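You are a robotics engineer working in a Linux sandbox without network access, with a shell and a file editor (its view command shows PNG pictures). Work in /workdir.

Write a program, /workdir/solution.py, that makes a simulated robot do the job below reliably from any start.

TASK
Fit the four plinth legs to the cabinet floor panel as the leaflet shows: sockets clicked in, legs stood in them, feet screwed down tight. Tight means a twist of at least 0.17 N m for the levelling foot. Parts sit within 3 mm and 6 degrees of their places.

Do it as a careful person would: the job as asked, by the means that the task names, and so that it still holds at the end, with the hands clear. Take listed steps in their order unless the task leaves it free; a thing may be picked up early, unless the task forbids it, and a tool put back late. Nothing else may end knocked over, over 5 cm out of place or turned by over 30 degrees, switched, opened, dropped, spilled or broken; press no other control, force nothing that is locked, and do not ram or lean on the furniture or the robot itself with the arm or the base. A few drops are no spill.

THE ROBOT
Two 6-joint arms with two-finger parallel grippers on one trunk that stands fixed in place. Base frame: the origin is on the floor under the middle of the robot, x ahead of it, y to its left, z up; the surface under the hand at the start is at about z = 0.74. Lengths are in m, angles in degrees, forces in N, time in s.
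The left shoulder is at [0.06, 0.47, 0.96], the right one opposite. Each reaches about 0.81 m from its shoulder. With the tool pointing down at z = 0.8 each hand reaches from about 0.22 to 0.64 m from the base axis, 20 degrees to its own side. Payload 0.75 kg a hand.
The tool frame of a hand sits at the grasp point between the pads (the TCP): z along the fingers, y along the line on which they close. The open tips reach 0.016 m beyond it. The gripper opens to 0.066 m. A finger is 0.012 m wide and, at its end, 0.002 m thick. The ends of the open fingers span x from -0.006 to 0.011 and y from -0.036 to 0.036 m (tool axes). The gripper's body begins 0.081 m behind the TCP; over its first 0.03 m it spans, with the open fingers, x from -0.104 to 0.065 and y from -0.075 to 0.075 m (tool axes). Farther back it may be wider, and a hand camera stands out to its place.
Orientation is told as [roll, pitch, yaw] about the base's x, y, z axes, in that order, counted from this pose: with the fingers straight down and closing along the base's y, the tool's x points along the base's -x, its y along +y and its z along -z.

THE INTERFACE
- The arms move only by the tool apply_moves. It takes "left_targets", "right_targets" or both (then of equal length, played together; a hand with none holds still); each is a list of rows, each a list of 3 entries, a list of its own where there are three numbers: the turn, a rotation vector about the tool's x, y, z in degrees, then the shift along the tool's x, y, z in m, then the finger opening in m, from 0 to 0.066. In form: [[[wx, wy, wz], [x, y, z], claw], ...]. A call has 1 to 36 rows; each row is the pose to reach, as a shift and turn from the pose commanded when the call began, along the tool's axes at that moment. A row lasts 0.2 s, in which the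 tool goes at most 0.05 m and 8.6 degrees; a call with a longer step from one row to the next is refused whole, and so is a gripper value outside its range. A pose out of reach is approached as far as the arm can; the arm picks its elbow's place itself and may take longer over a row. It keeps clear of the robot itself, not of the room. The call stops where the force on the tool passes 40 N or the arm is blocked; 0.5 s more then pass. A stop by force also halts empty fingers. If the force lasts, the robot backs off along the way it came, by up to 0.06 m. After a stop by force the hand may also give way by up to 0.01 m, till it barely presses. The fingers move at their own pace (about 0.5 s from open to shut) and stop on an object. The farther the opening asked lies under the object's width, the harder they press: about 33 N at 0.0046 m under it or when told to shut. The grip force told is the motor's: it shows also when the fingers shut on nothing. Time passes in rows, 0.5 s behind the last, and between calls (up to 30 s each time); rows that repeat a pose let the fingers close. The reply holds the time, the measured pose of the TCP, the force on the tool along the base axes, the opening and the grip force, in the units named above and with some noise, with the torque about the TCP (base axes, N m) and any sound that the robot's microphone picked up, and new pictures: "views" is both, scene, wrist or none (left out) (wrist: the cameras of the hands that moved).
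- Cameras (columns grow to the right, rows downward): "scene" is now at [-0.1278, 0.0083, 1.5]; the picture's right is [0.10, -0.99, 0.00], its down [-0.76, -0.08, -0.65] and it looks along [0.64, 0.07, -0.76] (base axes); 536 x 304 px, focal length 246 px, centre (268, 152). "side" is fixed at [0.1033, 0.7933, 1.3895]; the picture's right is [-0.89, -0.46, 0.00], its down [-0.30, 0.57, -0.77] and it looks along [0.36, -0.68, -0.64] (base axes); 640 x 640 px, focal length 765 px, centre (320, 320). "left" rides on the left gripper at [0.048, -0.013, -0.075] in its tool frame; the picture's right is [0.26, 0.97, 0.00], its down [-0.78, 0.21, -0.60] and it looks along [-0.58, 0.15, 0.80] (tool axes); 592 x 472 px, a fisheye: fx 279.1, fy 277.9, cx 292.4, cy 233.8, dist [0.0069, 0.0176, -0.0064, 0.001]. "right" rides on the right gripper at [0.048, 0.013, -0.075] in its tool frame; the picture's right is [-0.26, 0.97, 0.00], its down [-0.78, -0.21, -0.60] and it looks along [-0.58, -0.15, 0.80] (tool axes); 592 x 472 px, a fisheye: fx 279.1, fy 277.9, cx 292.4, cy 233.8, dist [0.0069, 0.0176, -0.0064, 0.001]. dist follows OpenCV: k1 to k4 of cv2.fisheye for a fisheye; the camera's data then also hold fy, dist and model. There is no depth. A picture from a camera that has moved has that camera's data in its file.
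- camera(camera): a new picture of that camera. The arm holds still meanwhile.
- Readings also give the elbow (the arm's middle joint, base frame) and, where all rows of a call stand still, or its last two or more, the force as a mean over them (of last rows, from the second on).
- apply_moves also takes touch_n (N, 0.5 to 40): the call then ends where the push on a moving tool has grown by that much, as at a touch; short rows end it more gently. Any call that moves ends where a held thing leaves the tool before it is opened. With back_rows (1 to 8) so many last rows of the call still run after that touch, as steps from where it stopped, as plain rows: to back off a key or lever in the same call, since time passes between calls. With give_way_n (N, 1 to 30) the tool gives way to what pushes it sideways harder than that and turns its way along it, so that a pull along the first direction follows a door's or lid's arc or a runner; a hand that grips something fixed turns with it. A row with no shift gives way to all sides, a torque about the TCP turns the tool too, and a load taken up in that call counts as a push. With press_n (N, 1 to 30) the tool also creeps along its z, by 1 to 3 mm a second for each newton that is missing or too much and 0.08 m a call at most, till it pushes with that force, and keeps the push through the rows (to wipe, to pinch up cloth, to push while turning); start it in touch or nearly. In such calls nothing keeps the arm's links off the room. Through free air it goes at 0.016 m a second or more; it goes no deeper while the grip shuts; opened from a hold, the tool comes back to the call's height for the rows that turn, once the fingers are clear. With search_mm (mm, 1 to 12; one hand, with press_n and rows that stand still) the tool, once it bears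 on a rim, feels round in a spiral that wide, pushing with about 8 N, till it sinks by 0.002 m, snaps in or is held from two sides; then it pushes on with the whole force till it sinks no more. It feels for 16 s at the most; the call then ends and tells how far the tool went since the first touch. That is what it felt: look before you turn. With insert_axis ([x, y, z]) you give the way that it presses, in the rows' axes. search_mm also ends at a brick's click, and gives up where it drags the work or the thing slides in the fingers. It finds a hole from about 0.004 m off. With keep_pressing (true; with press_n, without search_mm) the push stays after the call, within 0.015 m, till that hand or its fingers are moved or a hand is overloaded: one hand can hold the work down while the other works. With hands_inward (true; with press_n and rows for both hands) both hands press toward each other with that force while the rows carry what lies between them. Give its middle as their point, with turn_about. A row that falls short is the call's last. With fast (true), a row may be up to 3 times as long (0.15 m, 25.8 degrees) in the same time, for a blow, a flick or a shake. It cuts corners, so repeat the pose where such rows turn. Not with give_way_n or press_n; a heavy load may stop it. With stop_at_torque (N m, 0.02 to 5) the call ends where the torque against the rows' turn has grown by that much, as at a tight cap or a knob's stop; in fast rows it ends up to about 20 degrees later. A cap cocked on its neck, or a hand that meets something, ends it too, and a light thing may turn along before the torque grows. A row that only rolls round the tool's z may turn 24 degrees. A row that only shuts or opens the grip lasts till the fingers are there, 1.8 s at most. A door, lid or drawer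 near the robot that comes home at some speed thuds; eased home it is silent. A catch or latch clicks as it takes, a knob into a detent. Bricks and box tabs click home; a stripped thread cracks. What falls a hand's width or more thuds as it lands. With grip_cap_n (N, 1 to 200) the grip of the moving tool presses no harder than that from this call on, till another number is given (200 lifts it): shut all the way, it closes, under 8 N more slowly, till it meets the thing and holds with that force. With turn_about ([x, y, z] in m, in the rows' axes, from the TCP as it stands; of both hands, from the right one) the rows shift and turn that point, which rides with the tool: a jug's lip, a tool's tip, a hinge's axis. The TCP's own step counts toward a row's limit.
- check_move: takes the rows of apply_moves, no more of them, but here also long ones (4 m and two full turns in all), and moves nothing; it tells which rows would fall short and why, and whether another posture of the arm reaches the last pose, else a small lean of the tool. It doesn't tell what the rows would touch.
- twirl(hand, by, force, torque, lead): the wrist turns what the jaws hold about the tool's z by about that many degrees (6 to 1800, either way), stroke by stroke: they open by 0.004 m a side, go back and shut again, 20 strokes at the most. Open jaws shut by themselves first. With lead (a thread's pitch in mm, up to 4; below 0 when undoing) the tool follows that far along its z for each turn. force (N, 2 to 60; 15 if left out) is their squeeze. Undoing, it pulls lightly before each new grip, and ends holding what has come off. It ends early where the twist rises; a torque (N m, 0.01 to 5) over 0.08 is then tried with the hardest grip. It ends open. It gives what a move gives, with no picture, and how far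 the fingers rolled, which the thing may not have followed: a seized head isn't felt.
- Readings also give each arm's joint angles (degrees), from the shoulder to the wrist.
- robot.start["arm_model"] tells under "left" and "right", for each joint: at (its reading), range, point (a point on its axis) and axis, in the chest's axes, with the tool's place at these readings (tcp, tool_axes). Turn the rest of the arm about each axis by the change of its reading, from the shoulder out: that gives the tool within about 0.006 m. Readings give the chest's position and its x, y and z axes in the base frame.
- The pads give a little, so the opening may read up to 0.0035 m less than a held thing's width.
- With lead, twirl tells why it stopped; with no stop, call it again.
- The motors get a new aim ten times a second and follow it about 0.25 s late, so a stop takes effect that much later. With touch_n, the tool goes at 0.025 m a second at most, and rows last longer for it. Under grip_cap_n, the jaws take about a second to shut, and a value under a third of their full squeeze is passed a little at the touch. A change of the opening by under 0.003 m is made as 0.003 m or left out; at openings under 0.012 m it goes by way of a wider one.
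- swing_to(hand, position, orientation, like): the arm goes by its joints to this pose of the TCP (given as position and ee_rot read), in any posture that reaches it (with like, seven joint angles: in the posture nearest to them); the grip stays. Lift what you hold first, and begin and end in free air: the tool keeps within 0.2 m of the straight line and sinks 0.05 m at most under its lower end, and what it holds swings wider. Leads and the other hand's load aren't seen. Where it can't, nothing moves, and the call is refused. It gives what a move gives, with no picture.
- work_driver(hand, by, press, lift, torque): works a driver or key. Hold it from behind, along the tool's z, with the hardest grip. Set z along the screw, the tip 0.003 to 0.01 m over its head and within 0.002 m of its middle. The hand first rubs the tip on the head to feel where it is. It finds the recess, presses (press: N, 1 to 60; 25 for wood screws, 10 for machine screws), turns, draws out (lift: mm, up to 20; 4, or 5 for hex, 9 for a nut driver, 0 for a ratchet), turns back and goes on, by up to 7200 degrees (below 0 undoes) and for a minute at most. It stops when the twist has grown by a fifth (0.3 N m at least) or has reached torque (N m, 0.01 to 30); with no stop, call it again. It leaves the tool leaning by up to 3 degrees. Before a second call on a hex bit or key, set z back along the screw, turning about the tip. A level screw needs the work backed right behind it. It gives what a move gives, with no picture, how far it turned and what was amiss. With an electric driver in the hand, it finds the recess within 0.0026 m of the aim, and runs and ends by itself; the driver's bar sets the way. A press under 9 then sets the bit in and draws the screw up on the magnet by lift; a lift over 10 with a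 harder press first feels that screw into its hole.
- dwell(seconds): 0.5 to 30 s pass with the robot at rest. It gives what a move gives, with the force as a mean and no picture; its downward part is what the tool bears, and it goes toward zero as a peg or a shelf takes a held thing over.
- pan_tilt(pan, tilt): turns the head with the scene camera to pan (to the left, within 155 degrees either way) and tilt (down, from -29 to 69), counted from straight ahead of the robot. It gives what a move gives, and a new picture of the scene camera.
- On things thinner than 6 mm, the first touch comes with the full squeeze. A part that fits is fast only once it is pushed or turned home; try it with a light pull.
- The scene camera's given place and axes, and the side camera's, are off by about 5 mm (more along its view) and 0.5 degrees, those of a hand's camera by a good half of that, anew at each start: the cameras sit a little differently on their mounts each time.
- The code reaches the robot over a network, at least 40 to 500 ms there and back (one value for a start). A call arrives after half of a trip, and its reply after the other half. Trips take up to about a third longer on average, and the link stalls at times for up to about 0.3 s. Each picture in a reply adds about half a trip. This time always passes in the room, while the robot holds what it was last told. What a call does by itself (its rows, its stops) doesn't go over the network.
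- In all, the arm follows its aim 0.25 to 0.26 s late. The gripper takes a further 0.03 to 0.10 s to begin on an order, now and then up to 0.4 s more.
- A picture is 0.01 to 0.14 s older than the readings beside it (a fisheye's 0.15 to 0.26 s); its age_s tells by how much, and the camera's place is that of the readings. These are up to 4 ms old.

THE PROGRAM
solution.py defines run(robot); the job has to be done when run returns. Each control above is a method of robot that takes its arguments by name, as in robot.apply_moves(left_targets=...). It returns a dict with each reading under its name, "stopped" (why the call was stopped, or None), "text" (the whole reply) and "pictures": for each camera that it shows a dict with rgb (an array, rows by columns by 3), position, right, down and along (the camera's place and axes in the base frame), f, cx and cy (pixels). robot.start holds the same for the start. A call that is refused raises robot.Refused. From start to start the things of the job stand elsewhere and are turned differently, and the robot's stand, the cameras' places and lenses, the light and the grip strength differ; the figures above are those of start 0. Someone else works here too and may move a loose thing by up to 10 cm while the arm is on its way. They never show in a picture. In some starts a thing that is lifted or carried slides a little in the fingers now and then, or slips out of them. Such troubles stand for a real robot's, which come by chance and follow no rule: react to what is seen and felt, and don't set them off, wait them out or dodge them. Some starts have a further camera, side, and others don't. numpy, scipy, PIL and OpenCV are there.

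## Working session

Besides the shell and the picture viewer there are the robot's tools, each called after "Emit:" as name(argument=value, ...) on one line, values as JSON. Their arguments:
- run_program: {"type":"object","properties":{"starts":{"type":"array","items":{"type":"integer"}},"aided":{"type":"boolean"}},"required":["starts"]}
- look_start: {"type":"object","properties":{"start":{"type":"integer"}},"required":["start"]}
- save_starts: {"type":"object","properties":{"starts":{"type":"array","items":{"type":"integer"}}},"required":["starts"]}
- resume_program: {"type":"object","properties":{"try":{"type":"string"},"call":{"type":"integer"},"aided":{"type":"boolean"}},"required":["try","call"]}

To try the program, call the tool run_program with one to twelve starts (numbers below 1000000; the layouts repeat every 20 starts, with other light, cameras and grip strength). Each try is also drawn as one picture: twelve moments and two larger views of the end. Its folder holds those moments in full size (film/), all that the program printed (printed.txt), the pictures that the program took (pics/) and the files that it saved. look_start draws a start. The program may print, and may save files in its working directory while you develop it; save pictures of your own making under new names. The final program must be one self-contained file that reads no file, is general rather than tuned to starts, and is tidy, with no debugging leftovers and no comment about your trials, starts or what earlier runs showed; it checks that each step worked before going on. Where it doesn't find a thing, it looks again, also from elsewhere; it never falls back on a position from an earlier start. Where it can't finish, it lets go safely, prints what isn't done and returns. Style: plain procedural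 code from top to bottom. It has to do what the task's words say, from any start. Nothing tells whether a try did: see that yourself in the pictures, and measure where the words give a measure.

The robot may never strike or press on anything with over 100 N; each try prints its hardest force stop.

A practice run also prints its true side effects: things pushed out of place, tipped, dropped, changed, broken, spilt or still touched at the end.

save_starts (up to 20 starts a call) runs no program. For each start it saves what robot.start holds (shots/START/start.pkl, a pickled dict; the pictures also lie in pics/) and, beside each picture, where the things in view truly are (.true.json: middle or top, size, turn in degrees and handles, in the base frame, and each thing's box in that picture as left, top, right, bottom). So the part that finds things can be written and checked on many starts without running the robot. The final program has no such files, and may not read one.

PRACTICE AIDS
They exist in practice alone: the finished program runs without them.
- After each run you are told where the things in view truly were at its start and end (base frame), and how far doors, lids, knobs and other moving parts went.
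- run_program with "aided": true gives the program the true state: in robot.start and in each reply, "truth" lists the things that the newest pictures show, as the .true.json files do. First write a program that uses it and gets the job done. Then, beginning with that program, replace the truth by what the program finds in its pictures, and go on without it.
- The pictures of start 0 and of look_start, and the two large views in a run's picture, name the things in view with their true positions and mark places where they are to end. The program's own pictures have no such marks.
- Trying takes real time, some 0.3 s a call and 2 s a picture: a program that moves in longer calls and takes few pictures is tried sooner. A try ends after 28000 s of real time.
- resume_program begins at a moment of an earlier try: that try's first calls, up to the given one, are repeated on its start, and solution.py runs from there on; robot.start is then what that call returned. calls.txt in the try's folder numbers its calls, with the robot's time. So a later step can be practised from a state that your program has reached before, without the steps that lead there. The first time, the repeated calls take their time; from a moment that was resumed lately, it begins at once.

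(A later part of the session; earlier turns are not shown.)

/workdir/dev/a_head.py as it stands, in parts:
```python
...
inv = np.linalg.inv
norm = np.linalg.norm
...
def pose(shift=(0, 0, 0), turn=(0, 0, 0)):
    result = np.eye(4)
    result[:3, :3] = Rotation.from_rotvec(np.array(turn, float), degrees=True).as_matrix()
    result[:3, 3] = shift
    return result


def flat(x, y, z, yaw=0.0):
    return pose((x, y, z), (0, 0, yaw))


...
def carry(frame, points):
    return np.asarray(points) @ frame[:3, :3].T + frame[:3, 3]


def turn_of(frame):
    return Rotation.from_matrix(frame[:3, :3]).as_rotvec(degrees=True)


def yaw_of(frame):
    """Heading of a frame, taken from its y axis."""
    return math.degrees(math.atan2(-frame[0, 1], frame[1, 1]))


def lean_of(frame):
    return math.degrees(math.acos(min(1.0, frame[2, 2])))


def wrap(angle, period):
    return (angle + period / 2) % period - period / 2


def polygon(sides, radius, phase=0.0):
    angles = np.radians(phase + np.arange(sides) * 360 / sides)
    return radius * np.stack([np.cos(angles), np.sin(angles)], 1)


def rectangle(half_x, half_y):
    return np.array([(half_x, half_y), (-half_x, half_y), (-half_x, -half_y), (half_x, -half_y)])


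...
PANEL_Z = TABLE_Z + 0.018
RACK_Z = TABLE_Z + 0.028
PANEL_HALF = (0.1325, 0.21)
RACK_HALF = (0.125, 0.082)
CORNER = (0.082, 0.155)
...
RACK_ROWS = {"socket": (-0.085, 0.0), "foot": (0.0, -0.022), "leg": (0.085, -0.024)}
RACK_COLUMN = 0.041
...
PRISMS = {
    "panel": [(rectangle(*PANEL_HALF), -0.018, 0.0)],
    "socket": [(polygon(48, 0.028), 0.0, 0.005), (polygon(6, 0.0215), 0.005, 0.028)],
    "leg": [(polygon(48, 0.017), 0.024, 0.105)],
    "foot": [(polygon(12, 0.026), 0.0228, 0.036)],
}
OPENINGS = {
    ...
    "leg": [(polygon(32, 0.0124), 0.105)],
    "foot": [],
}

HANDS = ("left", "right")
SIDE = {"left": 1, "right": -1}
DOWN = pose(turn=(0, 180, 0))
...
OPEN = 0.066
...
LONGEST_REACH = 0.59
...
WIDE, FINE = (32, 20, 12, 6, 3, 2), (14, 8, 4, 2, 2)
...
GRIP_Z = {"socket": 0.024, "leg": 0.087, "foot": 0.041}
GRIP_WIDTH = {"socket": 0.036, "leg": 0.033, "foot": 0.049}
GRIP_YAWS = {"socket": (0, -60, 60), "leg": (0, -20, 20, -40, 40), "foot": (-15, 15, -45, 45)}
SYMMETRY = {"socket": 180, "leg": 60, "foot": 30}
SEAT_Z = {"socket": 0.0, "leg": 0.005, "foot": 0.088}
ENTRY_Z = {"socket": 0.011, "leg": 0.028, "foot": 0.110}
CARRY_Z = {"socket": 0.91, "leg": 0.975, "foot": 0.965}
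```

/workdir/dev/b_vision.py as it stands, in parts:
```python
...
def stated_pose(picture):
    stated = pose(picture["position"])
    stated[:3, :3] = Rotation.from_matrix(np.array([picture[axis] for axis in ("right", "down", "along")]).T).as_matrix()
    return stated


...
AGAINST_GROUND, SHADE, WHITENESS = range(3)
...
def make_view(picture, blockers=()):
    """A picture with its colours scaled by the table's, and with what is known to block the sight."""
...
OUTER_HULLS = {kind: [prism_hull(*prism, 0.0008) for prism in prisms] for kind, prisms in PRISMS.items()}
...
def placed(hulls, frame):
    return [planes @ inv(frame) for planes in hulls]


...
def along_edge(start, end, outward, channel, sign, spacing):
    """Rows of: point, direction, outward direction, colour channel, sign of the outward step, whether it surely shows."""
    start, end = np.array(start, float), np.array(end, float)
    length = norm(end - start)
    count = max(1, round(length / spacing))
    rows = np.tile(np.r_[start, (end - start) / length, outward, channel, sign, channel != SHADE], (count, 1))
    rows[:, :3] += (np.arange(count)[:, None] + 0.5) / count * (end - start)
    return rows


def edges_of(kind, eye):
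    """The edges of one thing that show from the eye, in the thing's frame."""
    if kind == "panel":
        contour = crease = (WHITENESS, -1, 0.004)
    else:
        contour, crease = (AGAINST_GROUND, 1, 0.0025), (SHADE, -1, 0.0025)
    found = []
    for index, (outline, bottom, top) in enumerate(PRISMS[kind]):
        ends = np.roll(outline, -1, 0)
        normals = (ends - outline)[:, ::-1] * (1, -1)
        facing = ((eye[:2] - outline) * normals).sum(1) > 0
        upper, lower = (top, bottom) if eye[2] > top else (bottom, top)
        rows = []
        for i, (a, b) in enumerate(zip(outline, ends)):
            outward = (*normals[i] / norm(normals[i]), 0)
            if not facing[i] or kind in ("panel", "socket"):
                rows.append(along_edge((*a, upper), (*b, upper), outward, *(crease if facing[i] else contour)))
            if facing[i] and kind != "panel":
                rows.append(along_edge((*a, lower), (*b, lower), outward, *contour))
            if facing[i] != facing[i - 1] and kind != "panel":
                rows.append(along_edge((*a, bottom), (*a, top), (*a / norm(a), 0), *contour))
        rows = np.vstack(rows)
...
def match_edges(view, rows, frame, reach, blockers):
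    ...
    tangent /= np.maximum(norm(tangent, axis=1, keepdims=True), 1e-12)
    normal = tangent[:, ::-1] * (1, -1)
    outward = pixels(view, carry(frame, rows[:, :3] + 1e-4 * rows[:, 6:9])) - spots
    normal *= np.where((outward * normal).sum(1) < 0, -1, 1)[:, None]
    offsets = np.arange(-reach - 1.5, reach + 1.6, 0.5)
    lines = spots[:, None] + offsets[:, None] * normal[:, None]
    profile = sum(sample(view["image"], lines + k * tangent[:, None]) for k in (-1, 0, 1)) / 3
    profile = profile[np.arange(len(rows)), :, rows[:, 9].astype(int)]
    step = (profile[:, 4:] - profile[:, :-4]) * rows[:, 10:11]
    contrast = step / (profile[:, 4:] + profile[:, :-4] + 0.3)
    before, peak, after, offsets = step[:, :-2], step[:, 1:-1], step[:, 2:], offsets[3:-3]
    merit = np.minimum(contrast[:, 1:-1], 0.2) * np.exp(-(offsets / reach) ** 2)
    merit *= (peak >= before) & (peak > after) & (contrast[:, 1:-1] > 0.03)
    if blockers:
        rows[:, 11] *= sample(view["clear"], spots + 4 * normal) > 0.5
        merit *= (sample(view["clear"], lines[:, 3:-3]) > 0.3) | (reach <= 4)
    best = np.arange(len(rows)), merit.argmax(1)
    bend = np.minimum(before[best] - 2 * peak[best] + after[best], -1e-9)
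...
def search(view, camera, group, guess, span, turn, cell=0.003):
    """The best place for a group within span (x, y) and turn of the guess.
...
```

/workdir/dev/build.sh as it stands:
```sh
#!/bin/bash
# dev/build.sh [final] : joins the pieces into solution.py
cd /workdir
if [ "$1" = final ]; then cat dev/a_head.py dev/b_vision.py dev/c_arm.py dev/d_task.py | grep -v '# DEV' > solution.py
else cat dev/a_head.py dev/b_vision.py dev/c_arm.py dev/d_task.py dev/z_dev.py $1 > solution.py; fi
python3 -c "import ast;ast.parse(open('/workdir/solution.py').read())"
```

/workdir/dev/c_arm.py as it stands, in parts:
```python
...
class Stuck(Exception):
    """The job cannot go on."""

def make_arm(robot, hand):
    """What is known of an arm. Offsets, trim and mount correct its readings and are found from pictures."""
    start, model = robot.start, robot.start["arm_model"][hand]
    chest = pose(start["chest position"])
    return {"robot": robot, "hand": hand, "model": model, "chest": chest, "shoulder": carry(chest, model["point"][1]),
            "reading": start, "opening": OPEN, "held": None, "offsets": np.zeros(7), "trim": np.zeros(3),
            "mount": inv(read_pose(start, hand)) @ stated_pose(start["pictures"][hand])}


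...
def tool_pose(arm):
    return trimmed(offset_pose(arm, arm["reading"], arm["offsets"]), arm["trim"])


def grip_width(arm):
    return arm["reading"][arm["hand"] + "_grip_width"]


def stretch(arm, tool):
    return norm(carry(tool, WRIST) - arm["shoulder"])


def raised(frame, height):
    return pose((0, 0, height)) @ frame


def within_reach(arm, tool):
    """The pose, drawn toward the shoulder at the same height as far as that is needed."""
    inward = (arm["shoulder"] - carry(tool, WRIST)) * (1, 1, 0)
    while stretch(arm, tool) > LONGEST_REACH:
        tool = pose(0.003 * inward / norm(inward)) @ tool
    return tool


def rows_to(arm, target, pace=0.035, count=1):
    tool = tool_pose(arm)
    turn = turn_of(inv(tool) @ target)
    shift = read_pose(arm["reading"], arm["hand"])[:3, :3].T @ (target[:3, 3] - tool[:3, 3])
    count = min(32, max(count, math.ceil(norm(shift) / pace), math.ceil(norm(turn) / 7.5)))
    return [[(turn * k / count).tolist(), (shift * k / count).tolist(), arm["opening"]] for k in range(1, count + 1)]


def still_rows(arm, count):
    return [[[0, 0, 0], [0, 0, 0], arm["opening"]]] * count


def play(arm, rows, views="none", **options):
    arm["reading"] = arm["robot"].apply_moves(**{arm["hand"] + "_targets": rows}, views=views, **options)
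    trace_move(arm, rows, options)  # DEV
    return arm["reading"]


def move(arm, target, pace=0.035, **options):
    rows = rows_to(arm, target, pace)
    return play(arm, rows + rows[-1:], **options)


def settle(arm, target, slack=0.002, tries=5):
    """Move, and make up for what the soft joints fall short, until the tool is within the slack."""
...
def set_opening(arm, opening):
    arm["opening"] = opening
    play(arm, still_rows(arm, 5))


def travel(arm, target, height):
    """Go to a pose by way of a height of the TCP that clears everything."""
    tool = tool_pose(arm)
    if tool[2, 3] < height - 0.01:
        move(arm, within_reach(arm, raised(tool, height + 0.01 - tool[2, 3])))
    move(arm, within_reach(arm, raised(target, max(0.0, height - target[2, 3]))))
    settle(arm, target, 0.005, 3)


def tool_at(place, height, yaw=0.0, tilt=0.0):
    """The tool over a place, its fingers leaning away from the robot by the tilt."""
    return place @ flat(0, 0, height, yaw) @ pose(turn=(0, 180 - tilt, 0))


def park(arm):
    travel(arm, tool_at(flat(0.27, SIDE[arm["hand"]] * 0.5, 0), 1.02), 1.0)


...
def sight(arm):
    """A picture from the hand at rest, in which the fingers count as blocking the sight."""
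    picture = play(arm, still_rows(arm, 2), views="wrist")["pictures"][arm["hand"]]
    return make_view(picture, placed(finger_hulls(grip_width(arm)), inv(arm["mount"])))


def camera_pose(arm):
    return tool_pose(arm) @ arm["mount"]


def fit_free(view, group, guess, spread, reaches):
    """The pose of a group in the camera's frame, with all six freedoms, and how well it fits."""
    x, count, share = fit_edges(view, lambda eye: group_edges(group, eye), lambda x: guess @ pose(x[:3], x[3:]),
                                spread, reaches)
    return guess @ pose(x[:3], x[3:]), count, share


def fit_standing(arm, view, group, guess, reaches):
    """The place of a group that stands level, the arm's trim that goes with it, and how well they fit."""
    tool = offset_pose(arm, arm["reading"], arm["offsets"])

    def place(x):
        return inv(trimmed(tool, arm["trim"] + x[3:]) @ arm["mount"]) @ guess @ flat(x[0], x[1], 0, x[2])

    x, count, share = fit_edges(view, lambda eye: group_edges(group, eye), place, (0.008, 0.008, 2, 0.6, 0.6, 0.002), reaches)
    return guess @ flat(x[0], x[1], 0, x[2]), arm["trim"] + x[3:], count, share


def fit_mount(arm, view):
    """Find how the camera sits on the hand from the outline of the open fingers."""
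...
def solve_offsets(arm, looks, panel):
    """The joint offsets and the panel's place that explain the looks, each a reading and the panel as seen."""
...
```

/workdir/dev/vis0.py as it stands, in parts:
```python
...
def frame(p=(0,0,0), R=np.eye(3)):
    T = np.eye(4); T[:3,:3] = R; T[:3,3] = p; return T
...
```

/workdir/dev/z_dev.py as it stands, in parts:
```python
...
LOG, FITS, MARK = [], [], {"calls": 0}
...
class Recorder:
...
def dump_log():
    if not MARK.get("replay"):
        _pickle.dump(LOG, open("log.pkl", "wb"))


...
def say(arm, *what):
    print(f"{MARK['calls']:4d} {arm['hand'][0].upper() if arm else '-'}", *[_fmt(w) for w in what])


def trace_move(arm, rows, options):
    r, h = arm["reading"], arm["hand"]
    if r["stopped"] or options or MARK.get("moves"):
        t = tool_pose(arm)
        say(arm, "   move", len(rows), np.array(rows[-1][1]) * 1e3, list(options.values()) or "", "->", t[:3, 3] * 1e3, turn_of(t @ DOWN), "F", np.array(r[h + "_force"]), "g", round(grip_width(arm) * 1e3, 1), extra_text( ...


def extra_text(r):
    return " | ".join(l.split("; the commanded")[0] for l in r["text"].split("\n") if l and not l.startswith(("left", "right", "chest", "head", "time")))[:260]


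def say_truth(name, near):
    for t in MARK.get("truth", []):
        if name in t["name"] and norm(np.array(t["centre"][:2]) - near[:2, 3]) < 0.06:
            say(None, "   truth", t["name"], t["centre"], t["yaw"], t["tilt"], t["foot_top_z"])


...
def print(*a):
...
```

View /workdir/tmp/m.png

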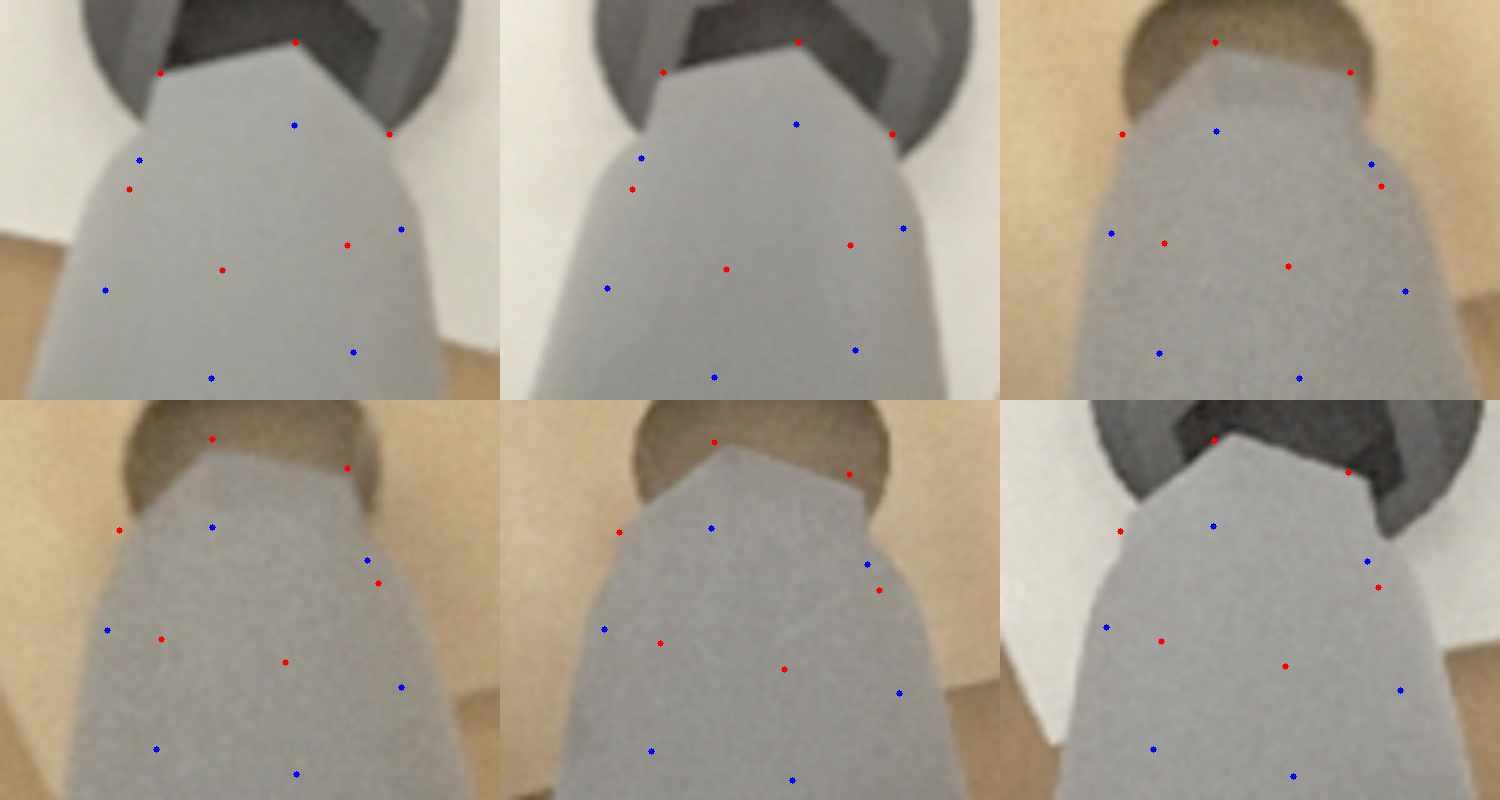

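```bash
cd /workdir; python3 - <<'E'
s=open('dev/a_head.py').read()
s=s.replace('''    "leg": [(polygon(48, 0.017), 0.024, 0.105)],
''','''    "leg": [(polygon(48, 0.017), 0.024, 0.105)],
    "whole leg": [(polygon(6, 0.0149), 0.0, 0.024), (polygon(48, 0.017), 0.024, 0.105)],
''')
s=s.replace('''    "foot": [],
''','''    "whole leg": [(polygon(32, 0.0124), 0.105)],
    "foot": [],
''')
s=s.replace('''CARRY_Z = {"socket": 0.91, "leg": 0.975, "foot": 0.965}''','''CARRY_Z = {"socket": 0.91, "leg": 0.98, "foot": 0.97}
CLEAR_Z = 0.96
FOOT_TORQUE = 0.33''')
open('dev/a_head.py','w').write(s)
s=open('dev/b_vision.py').read()
s=s.replace('''    if kind == "panel":
        contour = crease = (WHITENESS, -1, 0.004)
    else:
        contour, crease = (AGAINST_GROUND, 1, 0.0025), (SHADE, -1, 0.0025)
    found = []
    for index, (outline, bottom, top) in enumerate(PRISMS[kind]):
''','''    found = []
    for index, (outline, bottom, top) in enumerate(PRISMS[kind]):
        contour, crease = (AGAINST_GROUND, 1, 0.0025), (SHADE, -1, 0.0025)
        if kind == "panel":
            contour = crease = (WHITENESS, -1, 0.004)
        elif (kind, index) == ("whole leg", 0):
            contour = (AGAINST_GROUND, 0, 0.0012)
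''')
s=s.replace('''    step = (profile[:, 4:] - profile[:, :-4]) * rows[:, 10:11]
''','''    step = profile[:, 4:] - profile[:, :-4]
    step = np.where(rows[:, 10:11] == 0, np.abs(step), step * rows[:, 10:11])
''')
s=s.replace('''sign of the outward step, whether it surely shows."""''','''sign of the outward step (0: either),
    and whether the edge surely shows."""''')
open('dev/b_vision.py','w').write(s)

s=open('dev/c_arm.py').read()
s=s.replace('''    trace_move(arm, rows, options)  # DEV
    return arm["reading"]
''','''    trace_move(arm, rows, options)  # DEV
    if arm["held"] and grip_width(arm) < 0.015:
        arm["held"] = None
        raise Dropped("a part slipped out of the fingers")
    return arm["reading"]
''')
s=s.replace('''def make_arm(''','''class Dropped(Stuck):
    """The held part has left the fingers."""


def make_arm(''')
s=s.replace('''    arm["opening"] = opening
    play(arm, still_rows(arm, 5))
''','''    arm["opening"] = opening
    for _ in range(3):
        if not play(arm, still_rows(arm, 4))["stopped"]:
            return
''')
s=s.replace('''    if tool[2, 3] < height - 0.01:
        move(arm, within_reach(arm, raised(tool, height + 0.01 - tool[2, 3])))
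''','''    if tool[2, 3] < height - 0.01:
        settle(arm, within_reach(arm, raised(tool, height + 0.005 - tool[2, 3])), 0.015, 2)
''')
s=s.replace('''    """The pose of a group in the camera's frame, with all six freedoms, and how well it fits."""''','''    """The pose of a group in the camera's frame, with all six freedoms, and how well it fits."""''')
open('dev/c_arm.py','w').write(s)
E
cat > dev/d_task.py <<'E'


# ---------------------------------------------------------------- finding the panel and the racks

def corner_place(corner, kind):
    return flat(corner[0] * CORNER[0], corner[1] * CORNER[1], SEAT_Z[kind])


def rack_place(kind, column):
    return flat(RACK_ROWS[kind][0], column * RACK_COLUMN, RACK_ROWS[kind][1])


def group_of(arm, name):
    """What shows of the panel or of the arm's rack, as a list of (kind, pose)."""
    if name == "panel":
        return [("panel", np.eye(4))] + [(kind, corner_place(corner, kind)) for kind, corner in arm["fitted"]]
    return [(kind, rack_place(kind, column)) for kind, column in arm["stock"]]


def survey(arm, name):
    """Find the panel or the arm's rack roughly with the head camera, turning the head if need be."""
    side = SIDE[arm["hand"]] * (name == "rack")
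    guess = flat(0.5, side * 0.38, PANEL_Z if name == "panel" else RACK_Z)
    for pan, tilt in ((0, 50), (25 * (side or 1), 45), (-15 * (side or 1), 55)):
        picture = arm["robot"].pan_tilt(pan=pan, tilt=tilt)["pictures"]["scene"]
        place, score, _ = search(make_view(picture), stated_pose(picture), group_of(arm, name), guess, (0.25, 0.3), 45, 0.004)
        say(arm, "survey", name, place, score)  # DEV
        if score > 0.3:
            arm[name] = place
            return
    raise Stuck(f"the {name} is not to be seen")


def calibrate(arm):
    """Find the arm's joint offsets by looking at the panel from several poses."""
    side, looks, group = SIDE[arm["hand"]], [], group_of(arm, "panel")
    poses = ((-0.09, 0.13, 0.19, 0, 0), (-0.08, 0.15, 0.14, -40, 0), (-0.06, 0.13, 0.13, -10, 20),
             (-0.08, 0.13, 0.09, 0, 0), (-0.09, 0.13, 0.13, 30, 0))
    for attempt in range(4):
        survey(arm, "panel")
        looks = []
        for x, y, height, yaw, tilt in poses:
            target = tool_at(arm["panel"] @ flat(x - 0.015 * attempt, side * y, 0), height, side * yaw, tilt)
            travel(arm, within_reach(arm, target), 0.0 if looks else CLEAR_Z)
            view = sight(arm)
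            if not looks and not fit_mount(arm, view):
                break
            camera, guess = camera_pose(arm), arm["panel"]
            if not looks:
                guess = search(view, camera, group, guess, (0.13, 0.13), 15, 0.004)[0]
            seen, _, share = fit_free(view, group, inv(camera) @ guess, [0.015] * 3 + [4] * 3, WIDE)
            say(arm, "cal", share)  # DEV
            if share < 0.85:
                break
            looks.append((arm["reading"], seen))
            offsets, panel, worst = solve_offsets(arm, looks, arm["panel"])
            say(arm, "cal", offsets, panel, worst)  # DEV
            if worst > 2.5:
                break
            arm["offsets"], arm["panel"] = offsets, panel
        else:
            return
        park(arm)
    raise Stuck("the hand's camera does not make out the panel")


def find(arm, name, view, wide=False):
    """Update the place of the panel or of the rack from a view; tells whether it was found."""
    group, guess = group_of(arm, name), arm[name]
    if wide:
        guess, score, seen = search(view, camera_pose(arm), group, guess, (0.13, 0.13), 25)
        say(arm, " search", name, guess, score, seen)  # DEV
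    fits = []
    for reaches in (FINE, WIDE):
        fits.append(fit_standing(arm, view, group, guess, reaches))
        if fits[-1][3] > 0.9:
            break
    place, trim, count, share = max(fits, key=lambda fit: fit[3])
    found = share > (0.75 if name == "panel" else 0.5)
    say(arm, " find", name, place, count, share, len(fits), "trim", trim * (1, 1, 1e3), "" if found else "FAILED")  # DEV
    if found:
        arm[name], arm["trim"] = place, trim
    return found


def overlook(arm, name, spot):
    """Find the panel or the rack from above a spot on it; failing that, from other poses and with the head camera."""
    side = SIDE[arm["hand"]]
    for attempt, (x, y, yaw) in enumerate(((0, 0, 0), (-0.06, 0.06, -15), (-0.03, -0.05, 10), (0, 0, 0), (-0.06, 0.04, 0))):
        if attempt == 3:
            park(arm)
            survey(arm, name)
        above = flat(*carry(arm[name], spot)[:2] + (x, side * y), 0)
        travel(arm, within_reach(arm, tool_at(above, 0.99, side * yaw, 15 * bool(arm["held"]))), CLEAR_Z)
        view = look(arm)
        if name == "panel" and find(arm, name, view) or find(arm, name, view, wide=True):
            return
    raise Stuck(f"the {name} is not to be found")


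def fit_part(view, kind, guess, spread, spins=(0,), shape=None):
    """The pose of one part in the camera's frame, free to shift and to turn about the place of the grip."""
    middle = pose((0, 0, GRIP_Z[kind]))
    fits = [fit_free(view, [(shape or kind, inv(middle))], guess @ flat(0, 0, 0, spin) @ middle, spread, FINE)
            for spin in spins]
    seen, count, share = max(fits, key=lambda fit: fit[2])
    return seen @ inv(middle), count, share


def look(arm):
    """A view from the hand. It also shows how a held part sits in the fingers, which then blocks the sight too."""
    view = sight(arm)
    if not arm["held"]:
        return view
    kind, grip = arm["held"]
    shape, spins = ("whole leg", (0, -20, 20)) if kind == "leg" else (kind, (0,))
    spread = (0.002, 0.002, 0.002, 1.5, 1.5, {"socket": 1.0, "leg": 6.0, "foot": 4.0}[kind])
    seen, count, share = fit_part(view, kind, inv(arm["mount"]) @ grip, spread, spins, shape)
    change = arm["mount"] @ seen @ inv(grip)  # DEV
    say(arm, " held", kind, change[:3, 3] * 1e3, turn_of(change), count, share, round(grip_width(arm) * 1e3, 1), "" if share > 0.6 else "FAILED")  # DEV
    if share < 0.6:
        raise Stuck(f"the {kind} does not sit right in the fingers")
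    arm["held"] = kind, arm["mount"] @ seen
    return dict(view, blockers=view["blockers"] + placed(OUTER_HULLS[shape], seen))


# ---------------------------------------------------------------- taking a part

def overreach(arm, tool):
    return max(0.0, stretch(arm, tool) - LONGEST_REACH)


def best_spin(arm, kind, seat, grip):
    """Of the turns of a part that fit its seat alike, the handiest one, after its cost."""
    options = []
    for spin in range(-180, 180, SYMMETRY[kind]):
        tool = raised(seat, ENTRY_Z[kind] - SEAT_Z[kind] + 0.02) @ flat(0, 0, 0, spin) @ grip
        if abs(yaw_of(tool)) <= 90:
            options.append((abs(yaw_of(tool)) / 5 + 1e4 * overreach(arm, tool), spin))
    return min(options)


def plan_grip(arm, kind, part, seat):
    """The most upright grip that reaches both places, as the tool's pose in the part's frame."""
    options = []
    for tilt in range(20 if kind == "leg" else 0, 55, 5):
        for yaw in GRIP_YAWS[kind]:
            grip = tool_at(np.eye(4), GRIP_Z[kind], yaw, tilt)
            cost = tilt + abs(yaw_of(part @ grip)) / 10 + 1e4 * overreach(arm, raised(part, 0.05) @ grip)
            options.append((cost + best_spin(arm, kind, seat, grip)[0], grip))
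    return min(options, key=lambda option: option[0])[1]


def find_in_rack(arm, view, kind, guess):
    """The place of one part, which sits loosely in the rack; None if it does not show there."""
    spins = {"socket": (0, -20, 20), "leg": (0,), "foot": (0, -10, 10)}[kind]
    fits = [fit_standing(arm, view, [(kind, np.eye(4))], guess @ flat(0, 0, 0, spin), FINE, 6) for spin in spins]
    place, trim, count, share = max(fits, key=lambda fit: fit[3])
    say(arm, " part", kind, inv(guess) @ place, count, share, "" if share > 0.7 else "FAILED")  # DEV
    if share < 0.7:
        return None
    arm["trim"] = trim
    return flat(*place[:3, 3], yaw_of(guess) + wrap(yaw_of(place) - yaw_of(guess), min(60, SYMMETRY[kind])))


def lift(arm, heights):
    """Raise the tool in steps, each of which makes up for the sideways drift of the last."""
    start = tool_pose(arm)
    for height in heights:
        move(arm, within_reach(arm, raised(start, height)))


def grasp(arm, kind, part, grip):
    """Close on a part from just above it; tells whether the fingers hold it."""
    settle(arm, part @ grip @ pose((0, 0, -0.012)), 0.003, 3)
    settle(arm, part @ grip, 0.0015, 4)
    set_opening(arm, 0.0)
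    held = inv(tool_pose(arm)) @ part
    say(arm, " grasped", (grip @ held)[:3, 3] * 1e3, turn_of(held @ grip), grip_width(arm) * 1e3)  # DEV
    if abs(grip_width(arm) - GRIP_WIDTH[kind]) > 0.003:
        let_go(arm)
        return False
    held[1, 3] -= carry(held, (0, 0, GRIP_Z[kind]))[1]
    arm["held"] = kind, held
    return True


def let_go(arm):
    arm["held"] = None
    tool = tool_pose(arm)
    set_opening(arm, OPEN)
    for back in (0.012, 0.03, 0.06):
        move(arm, within_reach(arm, tool @ pose((0, 0, -back))))


def take(arm, kind, corner):
    """Take a part of this kind from the rack, gripped so that it can be fitted at the corner."""
    column = min((column for other, column in arm["stock"] if other == kind), key=lambda c: c * SIDE[arm["hand"]])
    slot, seat = rack_place(kind, column), arm["panel"] @ corner_place(corner, kind)
    for _ in range(4):
        overlook(arm, "rack", (slot[0, 3] / 2 - 0.03, 0, 0))
        part = arm["rack"] @ slot
        for back in (0.07, 0.04):
            grip = plan_grip(arm, kind, part, seat)
            settle(arm, within_reach(arm, part @ grip @ pose((0, 0, -back))), 0.004, 3)
            view = sight(arm)
            if back > 0.05 and find(arm, "rack", view):
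                part = arm["rack"] @ slot
            part = find_in_rack(arm, view, kind, part)
            if part is None:
                break
        say(arm, "take", kind, column, corner, turn_of(grip @ DOWN))  # DEV
        if part is not None and grasp(arm, kind, part, grip):
            arm["stock"].remove((kind, column))
            lift(arm, (0.012, 0.026, 0.05))
            return
    raise Stuck(f"no {kind} could be taken from the rack")


# ---------------------------------------------------------------- fitting a part

def part_pose(arm):
    return tool_pose(arm) @ arm["held"][1]


def seat_pose(arm, corner):
    kind, grip = arm["held"]
    seat = arm["panel"] @ corner_place(corner, kind)
    return seat @ flat(0, 0, 0, best_spin(arm, kind, seat, inv(grip))[1])


def over_seat(arm, seat, gap):
    """The tool's pose with the held part upright over its seat, a gap short of entering."""
    kind, grip = arm["held"]
    return raised(seat, ENTRY_Z[kind] - SEAT_Z[kind] + gap) @ inv(grip)


def gap_left(arm, seat):
    """How far the held part still is from entering its seat; below zero once it is in."""
    kind = arm["held"][0]
    return part_pose(arm)[2, 3] - seat[2, 3] + SEAT_Z[kind] - ENTRY_Z[kind]


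def push(arm, force, rows, **options):
    """Push the held part along its own axis."""
    axis = -arm["held"][1][:3, 2]
    return play(arm, still_rows(arm, rows), press_n=force, insert_axis=axis.round(3).tolist(), **options)


def line_up(arm, corner):
    """Bring the held part just over its seat, which is returned; None if the panel is not where it was."""
    kind = arm["held"][0]
    ahead = pose((-0.04 if kind == "socket" else 0.0, 0, 0))
    travel(arm, within_reach(arm, over_seat(arm, seat_pose(arm, corner), 0.035) @ ahead), CARRY_Z[kind])
    if not find(arm, "panel", look(arm)):
        return None
    settle(arm, over_seat(arm, seat_pose(arm, corner), 0.014), 0.002, 4)
    if not find(arm, "panel", look(arm)):
        return None
    return seat_pose(arm, corner)


def enter(arm, seat):
    """Lower the held part into its seat, feeling for it if need be; tells whether it went in."""
    for gap in (0.014, 0.01, 0.007, 0.005, 0.003, 0.001, -0.001):
        if gap_left(arm, seat) > gap - 0.001:
            move(arm, over_seat(arm, seat, gap))
    say(arm, "  at", inv(seat) @ part_pose(arm))  # DEV
    push(arm, 7, 8)
    say(arm, "  gap", gap_left(arm, seat) * 1e3, inv(seat) @ part_pose(arm))  # DEV
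    if gap_left(arm, seat) > -0.007:
        push(arm, 10, 10, search_mm=4)
        say(arm, "  gap", gap_left(arm, seat) * 1e3, inv(seat) @ part_pose(arm))  # DEV
    return gap_left(arm, seat) < -0.007


def insert(arm, corner):
    for _ in range(5):
        seat = line_up(arm, corner)
        if seat is None:
            overlook(arm, "panel", (-0.08, corner[1] * 0.12, 0))
        elif enter(arm, seat):
            return
        else:
            push(arm, 1, 6)
            lift(arm, (0.01, 0.03))
    raise Stuck(f"the {arm['held'][0]} does not go in")


def press_home(arm):
    """Press a socket till it clicks or a leg till it stands, and ease off again."""
    clicked = False
    for force in (20, 26, 30) if arm["held"][0] == "socket" else (10,):
        clicked = "heard" in push(arm, force, 10)
        if clicked:
            break
    push(arm, 1, 10)
    return clicked


def screw_down(arm, foot):
    """Turn a foot down stroke by stroke, with the open hand centred on it anew each time; tells whether it is tight."""
    tight = 0
    for _ in range(24):
        settle(arm, tool_at(flat(*foot[:3, 3]), 0.034, 45 + wrap(yaw_of(foot), 30)), 0.003, 3)
        view, camera = sight(arm), camera_pose(arm)
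        seen, _, share = fit_part(view, "foot", inv(camera) @ flat(*foot[:3, 3], yaw_of(foot)),
                                  (0.003, 0.003, 0.003, 0.5, 0.5, 6), (0, 10, 20))
        if share < 0.6:
            return False
        foot = camera @ seen
        settle(arm, tool_at(flat(*foot[:3, 3]), 0.034, 45 + wrap(yaw_of(foot), 30)), 0.001, 3)
        reply = arm["reading"] = arm["robot"].twirl(hand=arm["hand"], by=140, lead=3, torque=FOOT_TORQUE)
        say(arm, "  twirl", foot, share, (inv(flat(*foot[:3, 3])) @ tool_pose(arm))[:3, 3] * 1e3, extra_text(reply))  # DEV
        tight = tight + 1 if "torque asked" in reply["text"] else 0
        if tight == 2:
            return True
    return False


def seated(arm, kind, corner):
    """Look whether a part stands upright at its place on the panel."""
    view = sight(arm)
    if not find(arm, "panel", view):
        return False
    seat, camera = arm["panel"] @ corner_place(corner, kind), camera_pose(arm)
    seen, count, share = fit_part(view, kind, inv(camera) @ seat, (0.002, 0.002, 0.003, 1, 1, 6), (0, 10, 20) if kind == "foot" else (0,))
    error = inv(seat) @ camera @ seen
    say(arm, " seated", kind, error, count, share)  # DEV
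    say_truth(kind if kind != "leg" else "plinth", seat)  # DEV
    return share > 0.6 and abs(error[2, 3]) < 0.003 and lean_of(error) < 4


def fit(arm, kind, corner):
    take(arm, kind, corner)
    insert(arm, corner)
    if kind == "foot":
        push(arm, 1, 6)
        foot, arm["held"] = part_pose(arm), None
        set_opening(arm, OPEN)
        done = screw_down(arm, foot)
    else:
        done = press_home(arm) or kind == "leg"
    let_go(arm)
    arm["fitted"].append((kind, corner))
    if not (seated(arm, kind, corner) and done):
        raise Stuck(f"the {kind} is not home")


# ---------------------------------------------------------------- moving the panel

def rack_gap(arm, panel):
    """How far the panel keeps from the arm's rack."""
    gaps = []
    for first, first_half, second, second_half in ((panel, PANEL_HALF, arm["rack"], RACK_HALF),
                                                   (arm["rack"], RACK_HALF, panel, PANEL_HALF)):
        corners = carry(inv(first) @ second, np.c_[rectangle(*second_half), np.zeros(4)])[:, :2]
        gaps += [*corners.min(0) - first_half, *-corners.max(0) - first_half]
    return max(gaps)


def screwing_pose(arm, panel):
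    return tool_at(panel @ corner_place((1, SIDE[arm["hand"]]), "foot"), GRIP_Z["foot"] + 0.045)


def partway(shift, part):
    return pose(part * shift[:3, 3], part * turn_of(shift))


def plan_pull(arms):
    """The least shift of the panel, in its own frame, that brings its far corners within easy reach."""
    def cost(shift):
        total = norm(shift[:2, 3]) + abs(yaw_of(shift)) * 0.003
        for arm in arms:
            gap = min(rack_gap(arm, arm["panel"] @ partway(shift, part)) for part in (0.5, 1))
            total += 20 * max(0.0, stretch(arm, screwing_pose(arm, arm["panel"] @ shift)) + 0.012 - LONGEST_REACH)
            total += 20 * max(0.0, 0.015 - gap)
        return total

    return min((flat(x, y, 0, yaw) for x in np.arange(0, -0.25, -0.01) for y in np.arange(-0.06, 0.061, 0.015)
                for yaw in range(-12, 13, 4)), key=cost)


def move_both(arms, targets, pace):
    count = max(len(rows_to(arm, target, pace)) for arm, target in zip(arms, targets))
    rows = {arm["hand"] + "_targets": rows_to(arm, target, pace, count) for arm, target in zip(arms, targets)}
    reading = arms[0]["robot"].apply_moves(views="none", **rows)
    for arm in arms:
        arm["reading"] = reading
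        trace_move(arm, rows[arm["hand"] + "_targets"], {})  # DEV


def pull_panel(arms):
    """Draw the panel nearer, with the shut fingers of each hand in a near socket. Returns how far it came."""
    hooks = [tool_at(corner_place((-1, SIDE[arm["hand"]]), "socket"), 0.034) @ pose((-0.003, 0, 0)) for arm in arms]
    for arm, hook in zip(arms, hooks):
        overlook(arm, "panel", hook[:3, 3])
    shift = plan_pull(arms)
    say(None, "pull", shift)  # DEV
    for arm, hook in zip(arms, hooks):
        settle(arm, within_reach(arm, raised(arm["panel"] @ hook, 0.05)), 0.005)
        if not find(arm, "panel", sight(arm)):
            raise Stuck("panel moved")
        set_opening(arm, 0.0)
        settle(arm, raised(arm["panel"] @ hook, 0.02), 0.002)
        settle(arm, arm["panel"] @ hook, 0.003, 3)
    for part in (*np.linspace(0, 1, 3 + int(norm(shift[:3, 3]) / 0.015))[1:], 1.0):
        move_both(arms, [arm["panel"] @ partway(shift, part) @ hook for arm, hook in zip(arms, hooks)], 0.006)
    ends = [pose((0.004, 0, 0)) @ tool_pose(arm) for arm in arms]
    for height in (0.004, 0.01, 0.02, 0.07):
        move_both(arms, [raised(end, height) for end in ends], 0.02)
    for arm in arms:
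        arm["panel"] = arm["panel"] @ shift
        set_opening(arm, OPEN)
        if not seated(arm, "socket", (-1, SIDE[arm["hand"]])):
            raise Stuck("a socket came loose")
        say(arm, " stretch", stretch(arm, screwing_pose(arm, arm["panel"])) * 1e3, "gap", rack_gap(arm, arm["panel"]) * 1e3)  # DEV
        park(arm)
    return shift


def push_panel_back(arm, shift):
    """Undo the pull, with the open fingers against the middle of the panel's near edge."""
    overlook(arm, "panel", (-0.1, 0.05, 0))
    home = arm["panel"] @ inv(shift)
    for _ in range(3):
        way = inv(arm["panel"]) @ home
        say(arm, "push back", way)  # DEV
        if way[0, 3] < 0.012:
            break
        pusher = tool_at(flat(-PANEL_HALF[0], 0, 0), 0.005, 0, 20) @ pose((0.005, 0, 0))
        start = arm["panel"] @ flat(-0.018, 0, 0) @ pusher
        travel(arm, raised(start, 0.04), CLEAR_Z)
        settle(arm, start, 0.002)
        for part in (*np.linspace(0, 1, 3 + int(way[0, 3] / 0.015))[1:], 1.0):
            move(arm, arm["panel"] @ partway(way, part) @ pusher, 0.006)
        arm["panel"] = home
        move(arm, home @ flat(-0.03, 0, 0.01) @ pusher)
        overlook(arm, "panel", (-0.1, 0.05, 0))


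# ---------------------------------------------------------------- the job

def run(robot):
    robot = Recorder(robot)  # DEV
    fitted = []
    arms = [dict(make_arm(robot, hand), fitted=fitted, stock=[(kind, column) for kind in RACK_ROWS for column in (-1, 1)])
            for hand in HANDS]
    try:
        for arm in arms:
            park(arm)
        for arm in arms:
            survey(arm, "rack")
            calibrate(arm)
            park(arm)
        for kind, row in (("socket", -1), ("socket", 1), ("leg", 1), ("leg", -1), ("foot", 1), ("foot", -1)):
            if (kind, row) == ("socket", 1):
                shift = pull_panel(arms)
            for arm in arms:
                fit(arm, kind, (row, SIDE[arm["hand"]]))
                park(arm)
        push_panel_back(arms[0], shift)
        park(arms[0])
        print("Done: four legs are fitted.")
    except (Stuck, robot.Refused) as trouble:
        print("Not done:", trouble, MARK["calls"], len(fitted))
        for arm in arms:  # DEV
            arm["held"] = None  # DEV
            sight(arm)  # DEV
    finally:  # DEV
        dump_log()  # DEV
E
python3 - <<'E'
s=open('/workdir/dev/c_arm.py').read()
s=s.replace("def fit_standing(arm, view, group, guess, reaches):","def fit_standing(arm, view, group, guess, reaches, turn=2):")
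s=s.replace("(0.008, 0.008, 2, 0.6, 0.6, 0.002)","(0.008, 0.008, turn, 0.6, 0.6, 0.002)")
open('/workdir/dev/c_arm.py','w').write(s)
s=open('/workdir/dev/z_dev.py').read()
s=s.replace('''"head", "time"))''','''"head", "time", "stops so far"))''')
open('/workdir/dev/z_dev.py','w').write(s)
E
cat > dev/ev.py <<'E'
"""python3 dev/ev.py RUNPREFIX : events per run"""
import sys, glob, pickle, re, numpy as np
for d in sorted(glob.glob(f'/workdir/runs/{sys.argv[1]}_start*'), key=lambda s: int(s.split('start')[1])):
    T = open(d + '/trace.txt').read().split('\n')
    print('==', d.split('/')[-1], [l for l in T if l and not l[:4].strip().isdigit()])
    L = pickle.load(open(d + '/log.pkl', 'rb')); last = {}
    for i, (n, k, r) in enumerate(L):
        for x in r.get('truth') or []:
            if 'rack' in x['name'] or 'panel' in x['name']:
                key = x['name'][-5:] + ('' if 'panel' in x['name'] else 'L' if x['centre'][1] > 0 else 'R')
                if key in last:
                    dd = (np.array(x['centre'][:2]) - last[key][1]['centre'][:2]) * 1e3
                    if np.hypot(*dd) > 7: print(f'     moved {key} {last[key][0]}-{i} t={r.get("time")} {dd.round()} {x["yaw"] - last[key][1]["yaw"]}')
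                last[key] = (i, x)
        if r.get('heard') and r['heard'] != 'snap': print('     heard', i, r['heard'])
    for l in T:
        m = re.search(r'held \w+ \[(.*?)\] \[(.*?)\]', l)
        big = m and (max(abs(float(v)) for v in m[1].split()) > 2.5 or max(abs(float(v)) for v in m[2].split()[:2]) > 2.5)
        if 'FAILED' in l or big or ('stopped in' in l and 'it sank' not in l) or ('went since' in l and 'it sank' not in l): print(l[:220])
E
dev/build.sh
```

```text
(no output)
```

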